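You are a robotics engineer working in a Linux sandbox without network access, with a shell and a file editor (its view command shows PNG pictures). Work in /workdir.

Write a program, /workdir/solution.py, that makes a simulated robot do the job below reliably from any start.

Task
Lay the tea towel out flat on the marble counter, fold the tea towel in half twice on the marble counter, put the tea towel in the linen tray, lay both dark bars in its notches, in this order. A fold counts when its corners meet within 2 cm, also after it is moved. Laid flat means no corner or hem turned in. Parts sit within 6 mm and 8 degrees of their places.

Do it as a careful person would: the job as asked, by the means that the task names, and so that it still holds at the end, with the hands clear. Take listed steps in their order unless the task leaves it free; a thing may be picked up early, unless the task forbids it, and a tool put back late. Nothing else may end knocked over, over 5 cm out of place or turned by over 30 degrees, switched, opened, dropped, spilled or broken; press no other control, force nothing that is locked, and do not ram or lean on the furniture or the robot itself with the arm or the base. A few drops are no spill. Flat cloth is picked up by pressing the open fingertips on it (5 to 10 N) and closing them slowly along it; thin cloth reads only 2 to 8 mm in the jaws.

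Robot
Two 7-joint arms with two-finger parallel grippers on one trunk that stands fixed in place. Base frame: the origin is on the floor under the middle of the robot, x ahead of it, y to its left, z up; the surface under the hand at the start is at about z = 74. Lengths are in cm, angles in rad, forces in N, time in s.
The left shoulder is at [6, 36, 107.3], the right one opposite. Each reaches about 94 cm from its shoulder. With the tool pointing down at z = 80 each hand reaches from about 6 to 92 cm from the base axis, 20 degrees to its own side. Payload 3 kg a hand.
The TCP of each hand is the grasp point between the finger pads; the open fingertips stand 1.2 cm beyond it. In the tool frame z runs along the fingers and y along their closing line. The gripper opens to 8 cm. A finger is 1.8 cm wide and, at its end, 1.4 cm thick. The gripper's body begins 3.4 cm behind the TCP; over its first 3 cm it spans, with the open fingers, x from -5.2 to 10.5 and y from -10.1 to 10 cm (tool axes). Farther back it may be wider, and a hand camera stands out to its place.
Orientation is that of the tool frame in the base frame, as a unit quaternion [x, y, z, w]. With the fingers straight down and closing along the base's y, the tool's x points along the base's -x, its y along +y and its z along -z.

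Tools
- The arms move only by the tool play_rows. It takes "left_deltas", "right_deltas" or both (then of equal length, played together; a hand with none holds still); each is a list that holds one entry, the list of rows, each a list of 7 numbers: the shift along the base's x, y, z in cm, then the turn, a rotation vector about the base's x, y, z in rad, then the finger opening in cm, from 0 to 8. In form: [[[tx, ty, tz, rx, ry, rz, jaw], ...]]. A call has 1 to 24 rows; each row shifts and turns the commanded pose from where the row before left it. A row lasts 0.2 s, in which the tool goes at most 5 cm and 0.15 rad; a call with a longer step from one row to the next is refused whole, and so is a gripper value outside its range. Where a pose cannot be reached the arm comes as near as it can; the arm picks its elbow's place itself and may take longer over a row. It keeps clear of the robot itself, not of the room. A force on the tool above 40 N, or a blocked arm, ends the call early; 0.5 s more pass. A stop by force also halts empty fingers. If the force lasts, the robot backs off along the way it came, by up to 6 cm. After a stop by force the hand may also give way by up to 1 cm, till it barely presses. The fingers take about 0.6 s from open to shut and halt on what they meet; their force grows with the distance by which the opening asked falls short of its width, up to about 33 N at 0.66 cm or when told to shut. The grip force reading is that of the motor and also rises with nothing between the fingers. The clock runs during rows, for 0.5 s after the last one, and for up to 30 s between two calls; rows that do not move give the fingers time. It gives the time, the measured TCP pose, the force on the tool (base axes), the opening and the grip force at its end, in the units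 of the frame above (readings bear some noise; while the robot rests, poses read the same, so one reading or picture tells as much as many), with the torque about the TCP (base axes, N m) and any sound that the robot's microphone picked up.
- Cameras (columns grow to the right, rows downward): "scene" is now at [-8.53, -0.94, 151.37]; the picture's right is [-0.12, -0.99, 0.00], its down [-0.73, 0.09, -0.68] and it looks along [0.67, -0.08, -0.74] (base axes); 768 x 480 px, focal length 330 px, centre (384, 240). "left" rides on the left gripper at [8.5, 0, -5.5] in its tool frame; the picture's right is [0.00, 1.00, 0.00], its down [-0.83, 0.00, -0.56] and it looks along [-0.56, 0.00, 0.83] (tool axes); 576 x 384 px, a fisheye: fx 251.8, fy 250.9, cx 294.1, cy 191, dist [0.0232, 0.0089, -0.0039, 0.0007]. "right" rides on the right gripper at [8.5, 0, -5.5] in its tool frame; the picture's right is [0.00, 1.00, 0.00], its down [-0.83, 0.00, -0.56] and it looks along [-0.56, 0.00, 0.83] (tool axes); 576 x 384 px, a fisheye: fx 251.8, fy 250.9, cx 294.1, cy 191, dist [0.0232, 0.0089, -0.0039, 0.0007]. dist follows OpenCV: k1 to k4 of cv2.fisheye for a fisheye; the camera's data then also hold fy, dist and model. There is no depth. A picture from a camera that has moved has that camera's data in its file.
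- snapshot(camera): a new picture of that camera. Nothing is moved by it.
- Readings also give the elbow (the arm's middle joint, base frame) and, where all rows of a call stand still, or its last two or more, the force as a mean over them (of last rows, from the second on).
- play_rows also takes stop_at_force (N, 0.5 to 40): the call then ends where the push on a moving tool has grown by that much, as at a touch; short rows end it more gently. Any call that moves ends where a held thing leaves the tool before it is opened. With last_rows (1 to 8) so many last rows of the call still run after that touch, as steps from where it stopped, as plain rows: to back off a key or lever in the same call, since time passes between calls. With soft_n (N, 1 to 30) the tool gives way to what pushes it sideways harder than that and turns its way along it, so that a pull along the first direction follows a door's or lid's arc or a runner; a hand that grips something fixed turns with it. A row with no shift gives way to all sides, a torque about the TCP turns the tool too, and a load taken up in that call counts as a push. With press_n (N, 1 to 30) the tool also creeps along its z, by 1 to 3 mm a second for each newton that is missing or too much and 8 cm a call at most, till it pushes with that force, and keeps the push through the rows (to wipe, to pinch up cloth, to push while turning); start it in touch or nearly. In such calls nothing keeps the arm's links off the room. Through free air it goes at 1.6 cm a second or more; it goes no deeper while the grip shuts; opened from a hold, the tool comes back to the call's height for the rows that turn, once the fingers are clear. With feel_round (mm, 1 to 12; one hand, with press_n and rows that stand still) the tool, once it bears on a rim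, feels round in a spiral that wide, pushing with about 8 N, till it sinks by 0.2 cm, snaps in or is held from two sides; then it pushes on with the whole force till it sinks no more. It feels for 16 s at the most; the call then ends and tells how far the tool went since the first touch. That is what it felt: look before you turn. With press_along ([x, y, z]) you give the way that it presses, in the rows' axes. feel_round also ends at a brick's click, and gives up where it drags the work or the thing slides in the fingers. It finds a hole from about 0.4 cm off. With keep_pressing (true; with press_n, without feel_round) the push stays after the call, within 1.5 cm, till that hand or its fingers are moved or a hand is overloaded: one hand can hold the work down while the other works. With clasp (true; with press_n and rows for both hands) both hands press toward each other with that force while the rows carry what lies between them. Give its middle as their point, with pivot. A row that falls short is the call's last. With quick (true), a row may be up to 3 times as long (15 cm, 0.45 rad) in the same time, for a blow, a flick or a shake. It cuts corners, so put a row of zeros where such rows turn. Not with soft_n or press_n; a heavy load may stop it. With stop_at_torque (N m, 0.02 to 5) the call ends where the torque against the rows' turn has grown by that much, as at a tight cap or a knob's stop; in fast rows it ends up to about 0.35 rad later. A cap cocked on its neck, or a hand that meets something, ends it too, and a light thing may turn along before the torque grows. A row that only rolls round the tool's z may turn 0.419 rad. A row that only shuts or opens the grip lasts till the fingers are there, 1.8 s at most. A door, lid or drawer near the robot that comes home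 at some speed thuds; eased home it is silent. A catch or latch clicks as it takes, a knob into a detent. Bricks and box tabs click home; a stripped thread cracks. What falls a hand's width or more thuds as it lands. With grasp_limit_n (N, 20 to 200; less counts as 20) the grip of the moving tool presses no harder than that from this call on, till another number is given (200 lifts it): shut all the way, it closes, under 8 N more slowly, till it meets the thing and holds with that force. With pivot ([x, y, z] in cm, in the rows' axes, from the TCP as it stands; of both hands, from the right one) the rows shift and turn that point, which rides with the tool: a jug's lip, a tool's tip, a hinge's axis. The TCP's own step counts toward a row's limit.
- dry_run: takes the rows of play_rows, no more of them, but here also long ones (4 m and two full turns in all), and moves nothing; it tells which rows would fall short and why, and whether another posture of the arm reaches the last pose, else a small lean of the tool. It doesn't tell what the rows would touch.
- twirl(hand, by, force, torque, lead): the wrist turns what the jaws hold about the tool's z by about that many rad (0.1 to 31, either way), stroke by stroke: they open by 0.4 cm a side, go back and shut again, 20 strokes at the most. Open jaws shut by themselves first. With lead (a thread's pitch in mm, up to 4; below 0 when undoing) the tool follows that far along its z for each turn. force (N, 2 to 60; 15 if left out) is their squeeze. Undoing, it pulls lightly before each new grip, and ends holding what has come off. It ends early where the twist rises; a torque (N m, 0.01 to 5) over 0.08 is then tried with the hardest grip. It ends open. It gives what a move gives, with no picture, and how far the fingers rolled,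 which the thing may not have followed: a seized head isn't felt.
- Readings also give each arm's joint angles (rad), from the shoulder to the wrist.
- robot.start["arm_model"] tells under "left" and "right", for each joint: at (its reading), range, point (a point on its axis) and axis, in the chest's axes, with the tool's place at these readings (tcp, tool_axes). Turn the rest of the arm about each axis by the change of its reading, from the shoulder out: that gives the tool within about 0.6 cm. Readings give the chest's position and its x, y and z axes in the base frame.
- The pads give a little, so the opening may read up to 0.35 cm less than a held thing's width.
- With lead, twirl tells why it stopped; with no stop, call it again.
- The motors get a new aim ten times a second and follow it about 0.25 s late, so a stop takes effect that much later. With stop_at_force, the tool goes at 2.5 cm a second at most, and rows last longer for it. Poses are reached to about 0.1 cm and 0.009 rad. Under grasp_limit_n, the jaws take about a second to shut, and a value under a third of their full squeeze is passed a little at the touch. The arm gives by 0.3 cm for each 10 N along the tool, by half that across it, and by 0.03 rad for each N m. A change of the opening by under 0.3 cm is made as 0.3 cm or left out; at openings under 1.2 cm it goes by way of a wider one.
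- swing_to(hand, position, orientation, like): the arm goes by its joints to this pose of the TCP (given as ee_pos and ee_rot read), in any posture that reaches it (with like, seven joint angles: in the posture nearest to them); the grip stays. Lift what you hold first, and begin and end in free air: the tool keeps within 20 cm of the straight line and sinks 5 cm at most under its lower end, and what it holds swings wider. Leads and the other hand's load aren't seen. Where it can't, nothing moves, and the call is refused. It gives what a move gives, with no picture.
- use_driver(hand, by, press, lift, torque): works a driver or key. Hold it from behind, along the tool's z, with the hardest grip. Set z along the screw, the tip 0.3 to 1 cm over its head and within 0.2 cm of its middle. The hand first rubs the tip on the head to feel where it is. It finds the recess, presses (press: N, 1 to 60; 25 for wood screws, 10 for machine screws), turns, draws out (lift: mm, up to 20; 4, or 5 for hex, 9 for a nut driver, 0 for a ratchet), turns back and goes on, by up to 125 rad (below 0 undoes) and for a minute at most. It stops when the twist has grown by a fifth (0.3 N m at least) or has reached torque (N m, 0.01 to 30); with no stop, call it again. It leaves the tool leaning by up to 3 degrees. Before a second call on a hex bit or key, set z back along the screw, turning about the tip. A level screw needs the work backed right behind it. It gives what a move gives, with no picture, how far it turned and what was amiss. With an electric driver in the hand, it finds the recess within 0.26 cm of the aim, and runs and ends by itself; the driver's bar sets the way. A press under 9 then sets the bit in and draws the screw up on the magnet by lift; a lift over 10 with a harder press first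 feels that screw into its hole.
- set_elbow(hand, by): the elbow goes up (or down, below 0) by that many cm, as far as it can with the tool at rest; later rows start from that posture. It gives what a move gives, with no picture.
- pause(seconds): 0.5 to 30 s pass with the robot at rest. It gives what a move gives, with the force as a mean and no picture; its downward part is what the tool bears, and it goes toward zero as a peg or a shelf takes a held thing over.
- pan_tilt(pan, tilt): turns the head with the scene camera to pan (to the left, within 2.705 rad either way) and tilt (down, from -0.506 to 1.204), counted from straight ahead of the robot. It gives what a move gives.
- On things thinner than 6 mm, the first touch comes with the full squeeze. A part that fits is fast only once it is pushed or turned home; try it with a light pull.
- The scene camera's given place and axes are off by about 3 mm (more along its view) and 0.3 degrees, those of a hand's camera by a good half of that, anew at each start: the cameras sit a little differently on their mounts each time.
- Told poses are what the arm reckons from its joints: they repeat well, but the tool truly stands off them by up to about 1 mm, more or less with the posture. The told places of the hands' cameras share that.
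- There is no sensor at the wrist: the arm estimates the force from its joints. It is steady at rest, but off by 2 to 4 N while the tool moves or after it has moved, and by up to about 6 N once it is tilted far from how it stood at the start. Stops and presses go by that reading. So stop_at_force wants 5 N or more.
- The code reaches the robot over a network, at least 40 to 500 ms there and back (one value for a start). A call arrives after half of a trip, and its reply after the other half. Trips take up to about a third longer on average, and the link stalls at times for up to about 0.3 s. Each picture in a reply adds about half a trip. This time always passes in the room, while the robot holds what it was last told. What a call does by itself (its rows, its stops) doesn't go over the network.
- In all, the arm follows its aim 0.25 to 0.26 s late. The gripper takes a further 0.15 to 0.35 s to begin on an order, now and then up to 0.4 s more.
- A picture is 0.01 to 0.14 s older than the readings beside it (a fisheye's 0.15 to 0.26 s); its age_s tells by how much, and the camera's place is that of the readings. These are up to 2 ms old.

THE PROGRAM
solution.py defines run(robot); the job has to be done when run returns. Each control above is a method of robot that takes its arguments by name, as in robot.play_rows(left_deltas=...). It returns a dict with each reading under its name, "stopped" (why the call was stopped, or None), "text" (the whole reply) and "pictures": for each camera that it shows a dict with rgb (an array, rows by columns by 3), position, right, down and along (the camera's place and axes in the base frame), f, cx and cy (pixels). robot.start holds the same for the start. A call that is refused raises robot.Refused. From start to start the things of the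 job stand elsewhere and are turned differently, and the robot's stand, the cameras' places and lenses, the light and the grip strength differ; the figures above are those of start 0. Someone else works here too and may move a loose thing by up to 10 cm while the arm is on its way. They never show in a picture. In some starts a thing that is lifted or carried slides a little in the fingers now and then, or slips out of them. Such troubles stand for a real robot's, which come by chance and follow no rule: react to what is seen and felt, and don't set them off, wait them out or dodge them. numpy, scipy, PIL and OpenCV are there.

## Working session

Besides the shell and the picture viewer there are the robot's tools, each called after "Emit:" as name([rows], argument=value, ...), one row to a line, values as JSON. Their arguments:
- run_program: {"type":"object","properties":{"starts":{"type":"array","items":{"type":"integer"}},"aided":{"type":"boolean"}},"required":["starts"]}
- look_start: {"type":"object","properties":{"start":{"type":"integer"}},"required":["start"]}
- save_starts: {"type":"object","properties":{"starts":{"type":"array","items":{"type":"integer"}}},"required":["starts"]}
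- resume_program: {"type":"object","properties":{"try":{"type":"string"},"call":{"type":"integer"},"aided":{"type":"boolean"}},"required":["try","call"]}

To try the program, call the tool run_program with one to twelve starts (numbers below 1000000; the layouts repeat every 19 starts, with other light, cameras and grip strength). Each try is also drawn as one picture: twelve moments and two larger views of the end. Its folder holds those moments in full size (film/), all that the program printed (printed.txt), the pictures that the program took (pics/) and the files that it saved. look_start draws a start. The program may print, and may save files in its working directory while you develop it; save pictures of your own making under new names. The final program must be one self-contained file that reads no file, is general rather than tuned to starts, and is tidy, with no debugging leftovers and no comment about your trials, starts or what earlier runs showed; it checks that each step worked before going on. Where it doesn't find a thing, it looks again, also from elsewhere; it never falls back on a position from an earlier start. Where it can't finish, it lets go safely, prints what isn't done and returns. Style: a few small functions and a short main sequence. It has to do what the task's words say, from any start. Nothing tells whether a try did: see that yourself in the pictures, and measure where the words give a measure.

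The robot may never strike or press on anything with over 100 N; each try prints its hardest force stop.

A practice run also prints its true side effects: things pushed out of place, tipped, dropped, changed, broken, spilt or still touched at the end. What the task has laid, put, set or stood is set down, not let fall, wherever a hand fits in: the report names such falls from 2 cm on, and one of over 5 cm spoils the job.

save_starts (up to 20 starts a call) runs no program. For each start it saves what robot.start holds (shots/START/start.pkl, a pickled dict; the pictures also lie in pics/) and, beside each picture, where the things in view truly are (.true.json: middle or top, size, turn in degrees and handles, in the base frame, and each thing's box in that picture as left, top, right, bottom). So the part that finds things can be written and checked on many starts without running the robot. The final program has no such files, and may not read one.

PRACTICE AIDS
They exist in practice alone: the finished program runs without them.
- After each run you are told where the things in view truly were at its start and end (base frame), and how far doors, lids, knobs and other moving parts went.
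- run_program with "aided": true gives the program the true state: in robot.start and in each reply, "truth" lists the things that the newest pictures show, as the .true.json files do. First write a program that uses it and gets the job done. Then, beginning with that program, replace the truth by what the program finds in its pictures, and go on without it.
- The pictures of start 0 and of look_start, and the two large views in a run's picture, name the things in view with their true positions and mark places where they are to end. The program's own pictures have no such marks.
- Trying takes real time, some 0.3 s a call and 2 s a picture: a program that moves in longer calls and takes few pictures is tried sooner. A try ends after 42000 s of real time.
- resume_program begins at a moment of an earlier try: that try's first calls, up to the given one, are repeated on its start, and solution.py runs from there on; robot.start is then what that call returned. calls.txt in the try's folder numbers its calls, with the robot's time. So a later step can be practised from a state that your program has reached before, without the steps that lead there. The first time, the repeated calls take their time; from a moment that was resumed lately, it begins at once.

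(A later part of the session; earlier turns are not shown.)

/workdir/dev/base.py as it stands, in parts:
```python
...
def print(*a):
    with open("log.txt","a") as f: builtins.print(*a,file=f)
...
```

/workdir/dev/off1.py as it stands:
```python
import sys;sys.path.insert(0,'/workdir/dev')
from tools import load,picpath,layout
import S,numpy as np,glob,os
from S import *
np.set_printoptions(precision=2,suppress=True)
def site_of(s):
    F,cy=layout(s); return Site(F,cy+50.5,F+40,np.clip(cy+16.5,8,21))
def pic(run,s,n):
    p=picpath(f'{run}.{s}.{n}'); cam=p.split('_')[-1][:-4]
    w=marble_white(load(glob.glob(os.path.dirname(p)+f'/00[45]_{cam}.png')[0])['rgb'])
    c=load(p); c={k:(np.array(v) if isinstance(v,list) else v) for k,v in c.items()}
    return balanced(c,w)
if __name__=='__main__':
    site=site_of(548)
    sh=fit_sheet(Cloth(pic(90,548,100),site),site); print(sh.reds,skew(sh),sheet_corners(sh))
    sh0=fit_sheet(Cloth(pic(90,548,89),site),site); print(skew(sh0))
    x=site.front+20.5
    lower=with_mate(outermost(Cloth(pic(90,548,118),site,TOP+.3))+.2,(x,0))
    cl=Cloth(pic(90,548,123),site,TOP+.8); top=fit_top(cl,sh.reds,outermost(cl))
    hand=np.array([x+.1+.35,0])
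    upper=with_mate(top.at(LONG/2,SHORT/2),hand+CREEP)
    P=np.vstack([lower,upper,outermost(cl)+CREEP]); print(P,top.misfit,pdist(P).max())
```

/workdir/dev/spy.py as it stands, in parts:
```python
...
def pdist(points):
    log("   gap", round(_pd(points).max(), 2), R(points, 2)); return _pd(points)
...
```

Emit:
run_program(starts=[594,595,597,598,599,600,601,602,603,604,605,606])

```text
start 594: the program ran to its end; ended at 360 s after 163 calls; force stops 0; side effects: none; picture: runs/100_start594/film.png
truly, at the start (base frame, cm): tea towel middle [70.6, 23.6, 76.0], its own corners [[55.2, 24.0, 74.1], [67.8, 17.2, 74.1], [82.7, 29.5, 74.1], [75.1, 29.5, 75.4]], 21% lying open; marble counter top [75.0, -9.0, 74.0], turned 90.0 degrees; linen tray top [73.5, -47.0, 74.8], turned -90.0 degrees; dark bar middle [50.3, -46.6, 74.8], turned -90.0 degrees; dark bar middle [55.4, -50.1, 74.8], turned 94.0 degrees; linen tray middle [73.5, -47.0, 76.3], turned -90.0 degrees
truly, at the end (base frame, cm): tea towel middle [73.4, -47.7, 75.1], its own corners [[62.4, -38.9, 75.0], [63.3, -38.4, 75.1], [63.3, -38.4, 74.9], [63.5, -38.6, 75.8]], 26% lying open; marble counter top [75.0, -9.0, 74.0], turned 90.0 degrees; linen tray top [73.8, -47.0, 74.8], turned -90.0 degrees; dark bar middle [79.9, -47.0, 78.0], turned -90.0 degrees; dark bar middle [67.9, -47.0, 78.0], turned 90.0 degrees; linen tray middle [73.8, -47.0, 76.3], turned -90.0 degrees; hopper lid middle [80.5, -68.3, 74.7], turned -90.0 degrees; copper hopper middle [70.5, -72.8, 76.3], turned -90.0 degrees; wing nut middle [55.0, 47.5, 75.2], turned -120.0 degrees; grounds drawer middle [56.4, -72.8, 76.3], turned -90.0 degrees; thick washer middle [66.5, 48.5, 74.4],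 turned -90.0 degrees; wing nut middle [59.5, 54.5, 75.2], turned -70.0 degrees; ring burr middle [79.5, -78.3, 75.1], turned -20.0 degrees; pusher block middle [74.0, 47.5, 75.8], turned -90.0 degrees; thick washer middle [67.5, 55.0, 74.4], turned -90.0 degrees; follower disc middle [78.0, 55.0, 75.8], turned -90.0 degrees
truly, parts that move: blue mailer left front ear turns from 90 (shut) to 0 (open) degrees: -0 at the start, -0 to -0 on the way, -0 at the end; blue mailer left outer wall turns from 90 (shut) to 0 (open) degrees: -0 at the start, -0 to -0 on the way, -0 at the end; blue mailer front wall turns from 90 (shut) to 0 (open) degrees: -0 at the start, -0 to -0 on the way, -0 at the end; blue mailer right front ear turns from 90 (shut) to 0 (open) degrees: -0 at the start, -0 to -0 on the way, -0 at the end; blue mailer right outer wall turns from 90 (shut) to 0 (open) degrees: -0 at the start, -0 to -0 on the way, -0 at the end; blue mailer right wall top turns from 90 (shut) to 0 (open) degrees: -0 at the start, -0 to -0 on the way, -0 at the end; blue mailer right inner wall turns from 90 (shut) to 0 (open) degrees: -0 at the start, -0 to -0 on the way, -0 at the end
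The towel lies folded in the tray, under both bars.

start 595: the program ran to its end; ended at 352 s after 173 calls; force stops 0; side effects: none; picture: runs/100_start595/film.png
truly, at the start (base frame, cm): tea towel middle [59.9, 17.5, 75.9], its own corners [[44.7, 14.9, 74.1], [59.5, 10.8, 74.2], [68.0, 27.4, 74.1], [58.7, 15.3, 80.3]], 20% lying open; marble counter top [69.9, -14.0, 74.0], turned 90.0 degrees; linen tray top [68.5, -52.0, 74.8], turned -90.0 degrees; dark bar middle [44.4, -49.3, 74.8], turned -87.0 degrees; dark bar middle [49.7, -51.9, 74.8], turned -95.0 degrees; mailer leaflet middle [86.4, -8.0, 88.7], turned -98.0 degrees; linen tray middle [68.5, -52.0, 76.3], turned -90.0 degrees; pusher block middle [69.0, 42.5, 75.8], turned -90.0 degrees; thick washer middle [61.5, 43.5, 74.4], turned -90.0 degrees; wing nut middle [50.0, 42.5, 75.2], turned -120.0 degrees; thick washer middle [62.5, 50.0, 74.4], turned -90.0 degrees; wing nut middle [54.5, 49.5, 75.2], turned -70.0 degrees
truly, at the end (base frame, cm): tea towel middle [68.5, -53.2, 75.5], its own corners [[57.5, -44.6, 75.2], [57.5, -44.8, 75.1], [57.5, -44.6, 74.9], [58.3, -44.7, 76.0]], 24% lying open; marble counter top [69.9, -14.0, 74.0], turned 90.0 degrees; linen tray top [68.8, -52.0, 74.8], turned -90.0 degrees; dark bar middle [74.7, -52.2, 78.0], turned -90.0 degrees; dark bar middle [62.9, -52.0, 78.0], turned -90.0 degrees; linen tray middle [68.8, -52.0, 76.3], turned -90.0 degrees; hopper lid middle [75.5, -73.3, 74.7], turned -90.0 degrees; copper hopper middle [65.5, -77.8, 76.3], turned -90.0 degrees; wing nut middle [50.0, 42.5, 75.2], turned -120.0 degrees; thick washer middle [61.5, 43.5, 74.4], turned -90.0 degrees; grounds drawer middle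 [51.4, -77.8, 76.3], turned -90.0 degrees; wing nut middle [54.5, 49.5, 75.2], turned -70.0 degrees; pusher block middle [69.0, 42.5, 75.8], turned -90.0 degrees; ring burr middle [74.5, -83.3, 75.1], turned -20.0 degrees; thick washer middle [62.5, 50.0, 74.4], turned -90.0 degrees; follower disc middle [73.0, 50.0, 75.8], turned -90.0 degrees
The towel lies folded in the tray, under both bars.

start 597: the program ran to its end; ended at 311 s after 163 calls; force stops 0; side effects: none; picture: runs/100_start597/film.png
truly, at the start (base frame, cm): tea towel middle [64.1, 29.7, 76.4], its own corners [[49.0, 34.8, 74.1], [59.4, 24.3, 74.2], [76.2, 32.4, 74.1], [62.6, 24.4, 78.0]], 20% lying open; marble counter top [70.0, -4.0, 74.0], turned 90.0 degrees; linen tray top [68.5, -42.0, 74.8], turned -90.0 degrees; dark bar middle [44.0, -40.4, 74.8], turned -94.0 degrees; dark bar middle [50.0, -38.5, 74.8], turned -91.0 degrees; linen tray middle [68.5, -42.0, 76.3], turned -90.0 degrees; mailer leaflet middle [83.2, 5.2, 88.7], turned -91.0 degrees
truly, at the end (base frame, cm): tea towel middle [67.9, -43.2, 75.2], its own corners [[57.0, -34.1, 75.7], [57.4, -34.4, 75.1], [57.3, -34.4, 74.9], [57.7, -34.2, 75.9]], 26% lying open; marble counter top [70.0, -4.0, 74.0], turned 90.0 degrees; linen tray top [68.3, -42.0, 74.8], turned -90.0 degrees; dark bar middle [74.4, -42.4, 78.0], turned -89.0 degrees; dark bar middle [62.4, -42.2, 78.0], turned -90.0 degrees; linen tray middle [68.3, -42.0, 76.3], turned -90.0 degrees; hopper lid middle [75.5, -63.3, 74.7], turned -90.0 degrees; copper hopper middle [65.5, -67.8, 76.3], turned -90.0 degrees; wing nut middle [50.0, 52.5, 75.2], turned -120.0 degrees; grounds drawer middle [51.4, -67.8, 76.3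], turned -90.0 degrees; thick washer middle [61.5, 53.5, 74.4], turned -90.0 degrees; ring burr middle [74.5, -73.3, 75.1], turned -20.0 degrees; wing nut middle [54.5, 59.5, 75.2], turned -70.0 degrees; pusher block middle [69.0, 52.5, 75.8], turned -90.0 degrees; thick washer middle [62.5, 60.0, 74.4], turned -90.0 degrees; follower disc middle [73.0, 60.0, 75.8], turned -90.0 degrees
truly, parts that move: blue mailer left inner wall turns from 90 (shut) to 0 (open) degrees: -0 at the start, -0 to -0 on the way, -0 at the end; blue mailer left outer wall turns from 90 (shut) to 0 (open) degrees: -0 at the start, -0 to -0 on the way, -0 at the end; blue mailer left front ear turns from 90 (shut) to 0 (open) degrees: -0 at the start, -0 to -0 on the way, -0 at the end; blue mailer front wall turns from 90 (shut) to 0 (open) degrees: 0 at the start, 0 to 0 on the way, 0 at the end
The towel lies folded in the tray, under both bars.

start 598: the program ran to its end; ended at 1290 s after 517 calls; force stops 2, the hardest at 58 N; side effects: none; picture: runs/100_start598/film.png
truly, at the start (base frame, cm): tea towel middle [51.8, 35.2, 76.2], its own corners [[35.4, 32.4, 74.1], [49.0, 28.6, 74.1], [62.5, 42.7, 74.1], [57.4, 38.5, 77.5]], 21% lying open; marble counter top [64.9, 1.0, 74.0], turned 90.0 degrees; linen tray top [63.5, -37.0, 74.8], turned -90.0 degrees; dark bar middle [39.1, -29.6, 74.8], turned -92.0 degrees; dark bar middle [45.3, -44.2, 74.8], turned -96.0 degrees; linen tray middle [63.5, -37.0, 76.3], turned -90.0 degrees; mailer leaflet middle [77.1, 3.1, 88.7], turned -77.0 degrees
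truly, at the end (base frame, cm): tea towel middle [63.6, -38.6, 75.3], its own corners [[52.9, -30.0, 75.0], [53.7, -28.7, 75.3], [53.7, -28.6, 75.8], [53.2, -29.9, 74.9]], 26% lying open; marble counter top [64.9, 1.0, 74.0], turned 90.0 degrees; linen tray top [63.9, -37.0, 74.8], turned -90.0 degrees; dark bar middle [70.0, -37.1, 78.0], turned -90.0 degrees; dark bar middle [58.0, -37.2, 78.0], turned -90.0 degrees; linen tray middle [63.9, -37.0, 76.3], turned -90.0 degrees; hopper lid middle [70.5, -58.3, 74.7], turned -90.0 degrees; copper hopper middle [60.5, -62.8, 76.3], turned -90.0 degrees; wing nut middle [45.0, 57.5, 75.2], turned -120.0 degrees; grounds drawer middle [46.4, -62.8, 76.3], turned -90.0 degrees; thick washer middle [56.5, 58.5, 74.4], turned -90.0 degrees; ring burr middle [69.5, -68.3, 75.1], turned -20.0 degrees; wing nut middle [49.5, 64.5, 75.2], turned -70.0 degrees; pusher block middle [64.0, 57.5, 75.8], turned -90.0 degrees; thick washer middle [57.5, 65.0, 74.4], turned -90.0 degrees; follower disc middle [68.0, 65.0, 75.8], turned -90.0 degrees
truly, parts that move: blue mailer front wall turns from 90 (shut) to 0 (open) degrees: 0 at the start, 0 to 0 on the way, 0 at the end; blue mailer right front ear turns from 90 (shut) to 0 (open) degrees: -0 at the start, -0 to -0 on the way, -0 at the end; blue mailer right outer wall turns from 90 (shut) to 0 (open) degrees: -0 at the start, -0 to -0 on the way, -0 at the end; blue mailer right inner wall turns from 90 (shut) to 0 (open) degrees: -0 at the start, -0 to -0 on the way, -0 at the end
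Starting over with the towel: the towel is out of shape
Spreading the towel again: the towel does not trail
The towel lies folded in the tray, under both bars.

start 599: the program ran to its end; ended at 379 s after 181 calls; force stops 0; side effects: none; picture: runs/100_start599/film.png
truly, at the start (base frame, cm): tea towel middle [63.5, 40.9, 75.9], its own corners [[47.8, 39.8, 74.1], [59.5, 34.5, 74.1], [73.6, 47.8, 74.1], [64.0, 48.0, 74.3]], 23% lying open; marble counter top [74.9, 1.0, 74.0], turned 90.0 degrees; linen tray top [73.5, -37.0, 74.8], turned -90.0 degrees; dark bar middle [47.9, -31.1, 74.8], turned -93.0 degrees; dark bar middle [55.3, -25.4, 74.8], turned 82.0 degrees; linen tray middle [73.5, -37.0, 76.3], turned -90.0 degrees; mailer leaflet middle [92.6, 14.0, 88.7], turned -85.0 degrees; wing nut middle [55.0, 57.5, 75.2], turned -120.0 degrees; grounds drawer middle [56.4, -62.8, 76.3], turned -90.0 degrees; thick washer middle [66.5, 58.5, 74.4], turned -90.0 degrees; pusher block middle [74.0, 57.5, 75.8], turned -90.0 degrees
truly, at the end (base frame, cm): tea towel middle [73.9, -38.2, 75.2], its own corners [[63.0, -29.1, 74.9], [64.1, -28.6, 75.0], [64.0, -28.6, 74.9], [64.0, -28.8, 75.4]], 26% lying open; marble counter top [74.9, 1.0, 74.0], turned 90.0 degrees; linen tray top [73.8, -37.0, 74.8], turned -90.0 degrees; dark bar middle [79.9, -36.9, 78.0], turned -90.0 degrees; dark bar middle [67.9, -37.1, 78.0], turned 90.0 degrees; linen tray middle [73.8, -37.0, 76.3], turned -90.0 degrees; hopper lid middle [80.5, -58.3, 74.7], turned -90.0 degrees; copper hopper middle [70.5, -62.8, 76.3], turned -90.0 degrees; wing nut middle [55.0, 57.5, 75.2], turned -120.0 degrees; grounds drawer middle [56.4, -62.8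, 76.3], turned -90.0 degrees; thick washer middle [66.5, 58.5, 74.4], turned -90.0 degrees; ring burr middle [79.5, -68.3, 75.1], turned -20.0 degrees; wing nut middle [59.5, 64.5, 75.2], turned -70.0 degrees; pusher block middle [74.0, 57.5, 75.8], turned -90.0 degrees; thick washer middle [67.5, 65.0, 74.4], turned -90.0 degrees; follower disc middle [78.0, 65.0, 75.8], turned -90.0 degrees
truly, parts that move: blue mailer front wall turns from 90 (shut) to 0 (open) degrees: 0 at the start, 0 to 0 on the way, 0 at the end; blue mailer right front ear turns from 90 (shut) to 0 (open) degrees: -0 at the start, -0 to -0 on the way, -0 at the end; blue mailer right outer wall turns from 90 (shut) to 0 (open) degrees: -0 at the start, -0 to -0 on the way, -0 at the end; blue mailer right inner wall turns from 90 (shut) to 0 (open) degrees: -0 at the start, -0 to -0 on the way, -0 at the end
Laying a bar again: something is in the fingers' way
The towel lies folded in the tray, under both bars.

start 600: the program ran to its end; ended at 580 s after 286 calls; force stops 0; side effects: none; picture: runs/100_start600/film.png
truly, at the start (base frame, cm): tea towel middle [64.5, 23.9, 76.0], its own corners [[48.5, 22.6, 74.1], [63.2, 17.3, 74.1], [74.0, 31.6, 74.1], [65.2, 24.5, 80.3]], 22% lying open; marble counter top [70.0, -14.0, 74.0], turned 90.0 degrees; linen tray top [68.5, -52.0, 74.8], turned -90.0 degrees; dark bar middle [44.5, -38.0, 74.8], turned 82.0 degrees; dark bar middle [49.6, -50.7, 74.8], turned -90.0 degrees; linen tray middle [68.5, -52.0, 76.3], turned -90.0 degrees; pusher block middle [69.0, 42.5, 75.8], turned -90.0 degrees; thick washer middle [61.5, 43.5, 74.4], turned -90.0 degrees; wing nut middle [50.0, 42.5, 75.2], turned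 -120.0 degrees; grounds drawer middle [51.4, -77.8, 76.3], turned -90.0 degrees
truly, at the end (base frame, cm): tea towel middle [68.4, -52.9, 75.1], its own corners [[57.8, -43.9, 75.8], [57.5, -44.0, 75.0], [57.4, -44.2, 75.3], [58.7, -43.9, 75.2]], 26% lying open; marble counter top [70.0, -14.0, 74.0], turned 90.0 degrees; linen tray top [68.5, -52.0, 74.8], turned -90.0 degrees; dark bar middle [74.5, -52.4, 78.0], turned 90.0 degrees; dark bar middle [62.5, -52.1, 78.0], turned -90.0 degrees; linen tray middle [68.5, -52.0, 76.3], turned -90.0 degrees; hopper lid middle [75.5, -73.3, 74.7], turned -90.0 degrees; copper hopper middle [65.5, -77.8, 76.3], turned -90.0 degrees; wing nut middle [50.0, 42.5, 75.2], turned -120.0 degrees; grounds drawer middle [51.4, -77.8, 76.3], turned -90.0 degrees; thick washer middle [61.5, 43.5, 74.4], turned -90.0 degrees; wing nut middle [54.5, 49.5, 75.2], turned -70.0 degrees; pusher block middle [69.0, 42.5, 75.8], turned -90.0 degrees; thick washer middle [62.5, 50.0, 74.4], turned -90.0 degrees; ring burr middle [74.5, -83.3, 75.1], turned -20.0 degrees; mailer leaflet middle [93.7, -24.3, 88.7], turned -90.0 degrees
truly, parts that move: blue mailer left front ear turns from 90 (shut) to 0 (open) degrees: -0 at the start, -0 to -0 on the way, -0 at the end; blue mailer front wall turns from 90 (shut) to 0 (open) degrees: 0 at the start, 0 to 0 on the way, 0 at the end; blue mailer right front ear turns from 90 (shut) to 0 (open) degrees: -0 at the start, -0 to -0 on the way, -0 at the end; blue mailer right outer wall turns from 90 (shut) to 0 (open) degrees: -0 at the start, -0 to -0 on the way, -0 at the end; blue mailer right inner wall turns from 90 (shut) to 0 (open) degrees: -0 at the start, -0 to -0 on the way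, -0 at the end
The towel lies folded in the tray, under both bars.

start 601: the program ran to its end; ended at 371 s after 178 calls; force stops 0; side effects: none; picture: runs/100_start601/film.png
truly, at the start (base frame, cm): tea towel middle [59.9, 36.0, 76.1], its own corners [[44.1, 34.7, 74.1], [58.9, 29.5, 74.1], [69.5, 43.6, 74.1], [64.8, 41.6, 75.9]], 23% lying open; marble counter top [69.9, 1.0, 74.0], turned 90.0 degrees; linen tray top [68.5, -37.0, 74.8], turned -90.0 degrees; dark bar middle [44.8, -37.5, 74.8], turned -93.0 degrees; dark bar middle [51.1, -37.2, 74.8], turned -95.0 degrees; linen tray middle [68.5, -37.0, 76.3], turned -90.0 degrees; mailer leaflet middle [89.1, 0.4, 88.7], turned -80.0 degrees
truly, at the end (base frame, cm): tea towel middle [68.7, -37.4, 75.1], its own corners [[58.0, -28.3, 75.6], [58.6, -27.9, 75.1], [58.4, -27.9, 74.9], [59.2, -28.4, 76.4]], 26% lying open; marble counter top [69.9, 1.0, 74.0], turned 90.0 degrees; linen tray top [68.7, -37.0, 74.8], turned -90.0 degrees; dark bar middle [74.8, -37.1, 78.0], turned -90.0 degrees; dark bar middle [62.8, -37.0, 78.0], turned -90.0 degrees; linen tray middle [68.7, -37.0, 76.3], turned -90.0 degrees; hopper lid middle [75.5, -58.3, 74.7], turned -90.0 degrees; copper hopper middle [65.5, -62.8, 76.3], turned -90.0 degrees; wing nut middle [50.0, 57.5, 75.2], turned -120.0 degrees; grounds drawer middle [51.4, -62.8, 76.3], turned -90.0 degrees; thick washer middle [61.5, 58.5, 74.4], turned -90.0 degrees; ring burr middle [74.5, -68.3, 75.1], turned -20.0 degrees; wing nut middle [54.5, 64.5, 75.2], turned -70.0 degrees; pusher block middle [69.0, 57.5, 75.8], turned -90.0 degrees; thick washer middle [62.5, 65.0, 74.4], turned -90.0 degrees; follower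 disc middle [73.0, 65.0, 75.8], turned -90.0 degrees
truly, parts that move: blue mailer front wall turns from 90 (shut) to 0 (open) degrees: 0 at the start, 0 to 0 on the way, 0 at the end; blue mailer right front ear turns from 90 (shut) to 0 (open) degrees: -0 at the start, -0 to -0 on the way, -0 at the end
The towel lies folded in the tray, under both bars.

start 602: the program ran to its end; ended at 540 s after 245 calls; force stops 0; side effects: none; picture: runs/100_start602/film.png
truly, at the start (base frame, cm): tea towel middle [67.9, 36.0, 76.0], its own corners [[52.7, 33.6, 74.1], [67.1, 29.3, 74.1], [78.0, 43.3, 74.1], [72.1, 41.9, 76.0]], 21% lying open; marble counter top [79.9, 1.0, 74.0], turned 90.0 degrees; linen tray top [78.5, -37.0, 74.8], turned -90.0 degrees; dark bar middle [55.4, -30.2, 74.8], turned -90.0 degrees; dark bar middle [60.0, -37.9, 74.8], turned -91.0 degrees; linen tray middle [78.5, -37.0, 76.3], turned -90.0 degrees; grounds drawer middle [61.4, -62.8, 76.3], turned -90.0 degrees
truly, at the end (base frame, cm): tea towel middle [78.4, -37.8, 75.2], its own corners [[66.1, -30.6, 75.6], [66.9, -30.1, 75.4], [67.2, -30.0, 74.9], [66.9, -30.1, 75.8]], 26% lying open; marble counter top [79.9, 1.0, 74.0], turned 90.0 degrees; linen tray top [78.3, -37.0, 74.8], turned -90.0 degrees; dark bar middle [84.3, -36.8, 78.0], turned -90.0 degrees; dark bar middle [72.3, -36.8, 78.0], turned -90.0 degrees; linen tray middle [78.3, -37.0, 76.3], turned -90.0 degrees; hopper lid middle [85.5, -58.3, 74.7], turned -90.0 degrees; copper hopper middle [75.5, -62.8, 76.3], turned -90.0 degrees; wing nut middle [60.0, 57.5, 75.2], turned -120.0 degrees; grounds drawer middle [61.4, -62.8, 76.3], turned -90.0 degrees; thick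 washer middle [71.5, 58.5, 74.4], turned -90.0 degrees; wing nut middle [64.5, 64.5, 75.2], turned -70.0 degrees; ring burr middle [84.5, -68.3, 75.1], turned -20.0 degrees; pusher block middle [79.0, 57.5, 75.8], turned -90.0 degrees; thick washer middle [72.5, 65.0, 74.4], turned -90.0 degrees; follower disc middle [83.0, 65.0, 75.8], turned -90.0 degrees
truly, parts that move: blue mailer left front ear turns from 90 (shut) to 0 (open) degrees: -0 at the start, -0 to -0 on the way, -0 at the end; blue mailer front wall turns from 90 (shut) to 0 (open) degrees: 0 at the start, 0 to 0 on the way, 0 at the end
Opening the towel again: its corners do not meet
The towel lies folded in the tray, under both bars.

start 603: the program ran to its end; ended at 819 s after 361 calls; force stops 0; side effects: none; picture: runs/100_start603/film.png
truly, at the start (base frame, cm): tea towel middle [61.7, 40.0, 75.9], its own corners [[45.5, 37.3, 74.1], [60.0, 33.6, 74.1], [71.1, 49.2, 74.1], [65.2, 47.1, 75.0]], 23% lying open; marble counter top [74.9, 6.0, 74.0], turned 90.0 degrees; linen tray top [73.5, -32.0, 74.8], turned -90.0 degrees; dark bar middle [50.5, -26.4, 74.8], turned -93.0 degrees; dark bar middle [54.5, -30.7, 74.8], turned -90.0 degrees; linen tray middle [73.5, -32.0, 76.3], turned -90.0 degrees; mailer leaflet middle [89.5, 16.8, 88.7], turned -84.0 degrees
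truly, at the end (base frame, cm): tea towel middle [73.1, -33.1, 75.2], its own corners [[62.2, -24.1, 75.6], [62.5, -24.1, 74.9], [62.3, -24.4, 75.0], [62.6, -24.1, 75.6]], 25% lying open; marble counter top [74.9, 6.0, 74.0], turned 90.0 degrees; linen tray top [73.5, -32.0, 74.8], turned -90.0 degrees; dark bar middle [79.6, -31.9, 78.0], turned -90.0 degrees; dark bar middle [67.5, -32.1, 78.0], turned -90.0 degrees; linen tray middle [73.5, -32.0, 76.3], turned -90.0 degrees; hopper lid middle [80.5, -53.3, 74.7], turned -90.0 degrees; copper hopper middle [70.5, -57.8, 76.3], turned -90.0 degrees; grounds drawer middle [56.4, -57.8, 76.3], turned -90.0 degrees; wing nut middle [55.0, 62.5, 75.2], turned -120.0 degrees; thick washer middle [66.5, 63.5, 74.4], turned -90.0 degrees; ring burr middle [79.5, -63.3, 75.1], turned -20.0 degrees; wing nut middle [59.5, 69.5, 75.2], turned -70.0 degrees; pusher block middle [74.0, 62.5, 75.8], turned -90.0 degrees; thick washer middle [67.5, 70.0, 74.4], turned -90.0 degrees; follower disc middle [78.0, 70.0, 75.8], turned -90.0 degrees
truly, parts that move: blue mailer left inner wall turns from 90 (shut) to 0 (open) degrees: -0 at the start, -0 to -0 on the way, -0 at the end; blue mailer left wall top turns from 90 (shut) to 0 (open) degrees: -0 at the start, -0 to -0 on the way, -0 at the end; blue mailer left outer wall turns from 90 (shut) to 0 (open) degrees: -0 at the start, -0 to -0 on the way, -0 at the end; blue mailer left front ear turns from 90 (shut) to 0 (open) degrees: -0 at the start, -0 to -0 on the way, -0 at the end; blue mailer front wall turns from 90 (shut) to 0 (open) degrees: 0 at the start, 0 to 0 on the way, 0 at the end
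Laying a bar again: stopped in row 3 (right hand): the held thing left the tool
The towel lies folded in the tray, under both bars.

start 604: the program ran to its end; ended at 344 s after 171 calls; force stops 0; side effects: none; picture: runs/100_start604/film.png
truly, at the start (base frame, cm): tea towel middle [73.4, 42.6, 76.2], its own corners [[57.6, 40.1, 74.1], [70.2, 36.0, 74.1], [83.6, 50.1, 74.1], [77.6, 47.2, 78.1]], 21% lying open; marble counter top [79.9, 6.0, 74.0], turned 90.0 degrees; linen tray top [78.5, -32.0, 74.8], turned -90.0 degrees; dark bar middle [55.4, -19.7, 74.8], turned -96.0 degrees; dark bar middle [61.2, -32.0, 74.8], turned -91.0 degrees; linen tray middle [78.5, -32.0, 76.3], turned -90.0 degrees
truly, at the end (base frame, cm): tea towel middle [78.5, -32.4, 75.5], its own corners [[66.3, -24.9, 75.3], [67.4, -24.7, 75.1], [67.4, -24.2, 75.0], [67.4, -24.5, 75.7]], 25% lying open; marble counter top [79.9, 6.0, 74.0], turned 90.0 degrees; linen tray top [78.5, -32.0, 74.8], turned -90.0 degrees; dark bar middle [84.5, -32.2, 78.0], turned -90.0 degrees; dark bar middle [72.5, -32.1, 78.0], turned -90.0 degrees; linen tray middle [78.5, -32.0, 76.3], turned -90.0 degrees; hopper lid middle [85.5, -53.3, 74.7], turned -90.0 degrees; copper hopper middle [75.5, -57.8, 76.3], turned -90.0 degrees; grounds drawer middle [61.4, -57.8, 76.3], turned -90.0 degrees; wing nut middle [60.0, 62.5, 75.2], turned -120.0 degrees; thick washer middle [71.5, 63.5, 74.4], turned -90.0 degrees; ring burr middle [84.5, -63.3, 75.1], turned -20.0 degrees; wing nut middle [64.5, 69.5, 75.2], turned -70.0 degrees; pusher block middle [79.0, 62.5, 75.8], turned -90.0 degrees; thick washer middle [72.5, 70.0, 74.4], turned -90.0 degrees; mailer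 leaflet middle [96.9, 2.9, 88.7], turned -102.0 degrees
truly, parts that move: blue mailer left inner wall turns from 90 (shut) to 0 (open) degrees: -0 at the start, -0 to -0 on the way, -0 at the end; blue mailer left outer wall turns from 90 (shut) to 0 (open) degrees: -0 at the start, -0 to -0 on the way, -0 at the end; blue mailer left front ear turns from 90 (shut) to 0 (open) degrees: -0 at the start, -0 to -0 on the way, -0 at the end; blue mailer front wall turns from 90 (shut) to 0 (open) degrees: 0 at the start, 0 to 0 on the way, 0 at the end; blue mailer right front ear turns from 90 (shut) to 0 (open) degrees: -0 at the start, -0 to -0 on the way, -0 at the end
The towel lies folded in the tray, under both bars.

start 605: the program ran to its end; ended at 370 s after 185 calls; force stops 0; side effects: none; picture: runs/100_start605/film.png
truly, at the start (base frame, cm): tea towel middle [75.2, 31.8, 76.0], its own corners [[59.0, 34.9, 74.1], [70.8, 25.8, 74.1], [86.5, 35.0, 74.1], [82.3, 37.4, 74.1]], 23% lying open; marble counter top [75.0, -4.0, 74.0], turned 90.0 degrees; linen tray top [73.5, -42.0, 74.8], turned -90.0 degrees; dark bar middle [48.3, -41.6, 74.8], turned -94.0 degrees; dark bar middle [54.2, -33.8, 74.8], turned -98.0 degrees; linen tray middle [73.5, -42.0, 76.3], turned -90.0 degrees; grounds drawer middle [56.4, -67.8, 76.3], turned -90.0 degrees
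truly, at the end (base frame, cm): tea towel middle [73.7, -42.5, 75.4], its own corners [[62.3, -34.2, 75.4], [62.6, -34.3, 75.0], [62.3, -34.8, 75.0], [63.8, -33.6, 76.0]], 25% lying open; marble counter top [75.0, -4.0, 74.0], turned 90.0 degrees; linen tray top [73.3, -42.0, 74.8], turned -90.0 degrees; dark bar middle [79.2, -42.2, 78.0], turned -90.0 degrees; dark bar middle [67.3, -42.1, 78.0], turned -90.0 degrees; linen tray middle [73.3, -42.0, 76.3], turned -90.0 degrees; hopper lid middle [80.5, -63.3, 74.7], turned -90.0 degrees; copper hopper middle [70.5, -67.8, 76.3], turned -90.0 degrees; wing nut middle [55.0, 52.5, 75.2], turned -120.0 degrees; grounds drawer middle [56.4, -67.8, 76.3], turned -90.0 degrees; thick washer middle [66.5, 53.5, 74.4], turned -90.0 degrees; wing nut middle [59.5, 59.5, 75.2], turned -70.0 degrees; ring burr middle [79.5, -73.3, 75.1], turned -20.0 degrees; pusher block middle [74.0, 52.5, 75.8], turned -90.0 degrees; thick washer middle [67.5, 60.0, 74.4], turned -90.0 degrees; mailer leaflet middle [89.1, -5.5, 88.7], turned -107.0 degrees
truly, parts that move: blue mailer left inner wall turns from 90 (shut) to 0 (open) degrees: -0 at the start, -0 to -0 on the way, -0 at the end; blue mailer left outer wall turns from 90 (shut) to 0 (open) degrees: -0 at the start, -0 to -0 on the way, -0 at the end; blue mailer left front ear turns from 90 (shut) to 0 (open) degrees: -0 at the start, -0 to -0 on the way, -0 at the end; blue mailer front wall turns from 90 (shut) to 0 (open) degrees: -0 at the start, -0 to -0 on the way, -0 at the end; blue mailer right front ear turns from 90 (shut) to 0 (open) degrees: -0 at the start, -0 to -0 on the way, -0 at the end; blue mailer right outer wall turns from 90 (shut) to 0 (open)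 degrees: -0 at the start, -0 to -0 on the way, -0 at the end; blue mailer right inner wall turns from 90 (shut) to 0 (open) degrees: -0 at the start, -0 to -0 on the way, -0 at the end
Laying a bar again: something is in the fingers' way
The towel lies folded in the tray, under both bars.

start 606: the program ran to its end; ended at 453 s after 192 calls; force stops 0; side effects: none; picture: runs/100_start606/film.png
truly, at the start (base frame, cm): tea towel middle [60.0, 28.2, 76.1], its own corners [[44.4, 31.5, 74.1], [56.0, 22.7, 74.1], [70.5, 32.5, 74.1], [65.5, 33.4, 78.6]], 22% lying open; marble counter top [70.0, -4.0, 74.0], turned 90.0 degrees; linen tray top [68.5, -42.0, 74.8], turned -90.0 degrees; dark bar middle [45.0, -40.8, 74.8], turned -95.0 degrees; dark bar middle [50.9, -41.0, 74.8], turned 92.0 degrees; mailer leaflet middle [86.6, 6.6, 88.7], turned -77.0 degrees; linen tray middle [68.5, -42.0, 76.3], turned -90.0 degrees
truly, at the end (base frame, cm): tea towel middle [67.9, -43.3, 75.2], its own corners [[56.9, -34.4, 75.1], [57.6, -34.0, 75.3], [57.5, -34.2, 74.9], [57.9, -34.3, 76.3]], 26% lying open; marble counter top [70.0, -4.0, 74.0], turned 90.0 degrees; linen tray top [68.5, -42.0, 74.8], turned -90.0 degrees; dark bar middle [74.5, -42.1, 78.0], turned -90.0 degrees; dark bar middle [62.5, -42.0, 78.0], turned 90.0 degrees; linen tray middle [68.5, -42.0, 76.3], turned -90.0 degrees; hopper lid middle [75.5, -63.3, 74.7], turned -90.0 degrees; copper hopper middle [65.5, -67.8, 76.3], turned -90.0 degrees; wing nut middle [50.0, 52.5, 75.2], turned -120.0 degrees; grounds drawer middle [51.4, -67.8, 76.3], turned -90.0 degrees; thick washer middle [61.5, 53.5, 74.4], turned -90.0 degrees; ring burr middle [74.5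, -73.3, 75.1], turned -20.0 degrees; wing nut middle [54.5, 59.5, 75.2], turned -70.0 degrees; pusher block middle [69.0, 52.5, 75.8], turned -90.0 degrees; thick washer middle [62.5, 60.0, 74.4], turned -90.0 degrees; follower disc middle [73.0, 60.0, 75.8], turned -90.0 degrees
truly, parts that move: blue mailer left inner wall turns from 90 (shut) to 0 (open) degrees: -0 at the start, -0 to -0 on the way, -0 at the end; blue mailer left outer wall turns from 90 (shut) to 0 (open) degrees: -0 at the start, -0 to -0 on the way, -0 at the end; blue mailer left front ear turns from 90 (shut) to 0 (open) degrees: -0 at the start, -0 to -0 on the way, -0 at the end; blue mailer front wall turns from 90 (shut) to 0 (open) degrees: 0 at the start, 0 to 0 on the way, 0 at the end
The towel lies folded in the tray, under both bars.
```

```bash
cd /workdir && for d in runs/100_*; do mkdir -p keep/$(basename $d); cp -r $d/pics keep/$(basename $d)/; done
cat > dev/m100.py <<'E'
import numpy as np
from scipy.spatial.distance import pdist
D={594:([[62.4,-38.9,75.0],[63.3,-38.4,75.1],[63.3,-38.4,74.9],[63.5,-38.6,75.8]],(73.8,-47,0),[(79.9,-47),(67.9,-47)]),
595:([[57.5,-44.6,75.2],[57.5,-44.8,75.1],[57.5,-44.6,74.9],[58.3,-44.7,76.0]],(68.8,-52,0),[(74.7,-52.2),(62.9,-52)]),
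597:([[57.0,-34.1,75.7],[57.4,-34.4,75.1],[57.3,-34.4,74.9],[57.7,-34.2,75.9]],(68.3,-42,0),[(74.4,-42.4),(62.4,-42.2)]),
598:([[52.9,-30.0,75.0],[53.7,-28.7,75.3],[53.7,-28.6,75.8],[53.2,-29.9,74.9]],(63.9,-37,0),[(70,-37.1),(58,-37.2)]),
599:([[63.0,-29.1,74.9],[64.1,-28.6,75.0],[64.0,-28.6,74.9],[64.0,-28.8,75.4]],(73.8,-37,0),[(79.9,-36.9),(67.9,-37.1)]),
600:([[57.8,-43.9,75.8],[57.5,-44.0,75.0],[57.4,-44.2,75.3],[58.7,-43.9,75.2]],(68.5,-52,0),[(74.5,-52.4),(62.5,-52.1)]),
601:([[58.0,-28.3,75.6],[58.6,-27.9,75.1],[58.4,-27.9,74.9],[59.2,-28.4,76.4]],(68.7,-37,0),[(74.8,-37.1),(62.8,-37)]),
602:([[66.1,-30.6,75.6],[66.9,-30.1,75.4],[67.2,-30.0,74.9],[66.9,-30.1,75.8]],(78.3,-37,0),[(84.3,-36.8),(72.3,-36.8)]),
603:([[62.2,-24.1,75.6],[62.5,-24.1,74.9],[62.3,-24.4,75.0],[62.6,-24.1,75.6]],(73.5,-32,0),[(79.6,-31.9),(67.5,-32.1)]),
604:([[66.3,-24.9,75.3],[67.4,-24.7,75.1],[67.4,-24.2,75.0],[67.4,-24.5,75.7]],(78.5,-32,0),[(84.5,-32.2),(72.5,-32.1)]),
605:([[62.3,-34.2,75.4],[62.6,-34.3,75.0],[62.3,-34.8,75.0],[63.8,-33.6,76.0]],(73.3,-42,0),[(79.2,-42.2),(67.3,-42.1)]),
606:([[56.9,-34.4,75.1],[57.6,-34.0,75.3],[57.5,-34.2,74.9],[57.9,-34.3,76.3]],(68.5,-42,0),[(74.5,-42.1),(62.5,-42)])}
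for s,(c,t,b) in D.items():
    c=np.array(c); a=np.radians(t[2]); n=np.array(t[:2])+np.outer([6,-6],[np.cos(a),np.sin(a)])
    print(s,'2D %.2f 3D %.2f'%(pdist(c[:,:2]).max(),pdist(c).max()),pdist(c).round(2),'bars',np.linalg.norm(n-b,axis=1).round(2))
E
python dev/m100.py; cmp solution.py old/solution_098.py && echo same; grep -n -i "stop" runs/100_start598/calls.txt | head -40; sed -n 1,60p dev/off8.py
```

```text
594 2D 1.14 3D 1.39 [1.03 1.03 1.39 0.2  0.75 0.94] bars [0.1 0.1]
595 2D 0.81 3D 1.36 [0.22 0.3  1.14 0.28 1.21 1.36] bars [0.22 0.1 ]
597 2D 0.71 3D 1.10 [0.78 0.91 0.73 0.22 0.88 1.1 ] bars [0.41 0.22]
598 2D 1.61 3D 1.80 [1.56 1.8  0.33 0.51 1.36 1.66] bars [0.14 0.22]
599 2D 1.21 3D 1.21 [1.21 1.12 1.16 0.14 0.46 0.54] bars [0.14 0.14]
600 2D 1.33 3D 1.34 [0.86 0.71 1.08 0.37 1.22 1.34] bars [0.4 0.1]
601 2D 1.20 3D 1.77 [0.88 0.9  1.45 0.28 1.52 1.77] bars [0.14 0.1 ]
602 2D 1.25 3D 1.44 [0.96 1.44 0.96 0.59 0.4  0.95] bars [0.2 0.2]
603 2D 0.42 3D 0.76 [0.76 0.68 0.4  0.37 0.71 0.73] bars [0.14 0.1 ]
604 2D 1.30 3D 1.34 [1.14 1.34 1.24 0.51 0.63 0.76] bars [0.2 0.1]
605 2D 1.92 3D 2.17 [0.51 0.72 1.72 0.58 1.71 2.17] bars [0.22 0.1 ]
606 2D 1.00 3D 1.57 [0.83 0.66 1.57 0.46 1.09 1.46] bars [0.1 0. ]
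same
import sys;sys.path.insert(0,'/workdir/dev')
from off1 import *
import json
run=int(sys.argv[1])
for s in map(int,sys.argv[2:]):
  site=site_of(s); print('==',s); k=0
  for p in sorted(glob.glob(f'keep/{run:03d}_start{s}/pics/*t.json'),key=lambda p:int(os.path.basename(p).split('_')[0])):
    n=int(os.path.basename(p).split('_')[0]); c=json.load(open(p)); P=c['position']
    if 'left' in p and abs(P[2]-112.5)<1 and n>20:
        cl=Cloth(pic(run,s,n),site); k=0
        try:
            sh=fit_sheet(cl,site)
            if sh.misfit<.14: print(n,'U %.2f'%unevenness(cl,sh,site.front+.5,0),sh.reds,'skew %.2f lack %.2f'%(skew(sh),lacking_skew(sh)),np.round(8.49-np.linalg.norm(sheet_corners(sh)-sheet_corners(sh,6),axis=1),1),np.round(sides(sheet_corners(sh)),1),round(sh.flaw,2),flush=True)
            else: print(n,'-')
        except Trouble: print(n,'x',end=' ')
    if 'right' in p and abs(P[2]-102.5)<.6 and abs(P[1]-site.lane+36)<2.5:
        x=site.front+20.5
        if k==0: lower=with_mate(outermost(Cloth(pic(run,s,n),site,TOP+.3))+.2,(x,0)); shift=np.array([.1,-.9])
        else:
            cl=Cloth(pic(run,s,n),site,TOP+.8); top=fit_top(cl,sh.reds,outermost(cl))
            upper=with_mate(top.at(LONG/2,SHORT/2),np.array([x+shift[0]-.35,0])+CREEP)
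            Q=np.vstack([lower,upper,outermost(cl)+CREEP]); miss=lower.mean(0)-upper.mean(0); shift=shift+np.clip(.85*miss,-1.5,1.5)
            print('    swing',n,'misfit %.3f gap %.2f'%(top.misfit,pdist(Q).max()),np.round(Q-lower[0],1).tolist())
        k+=1
```

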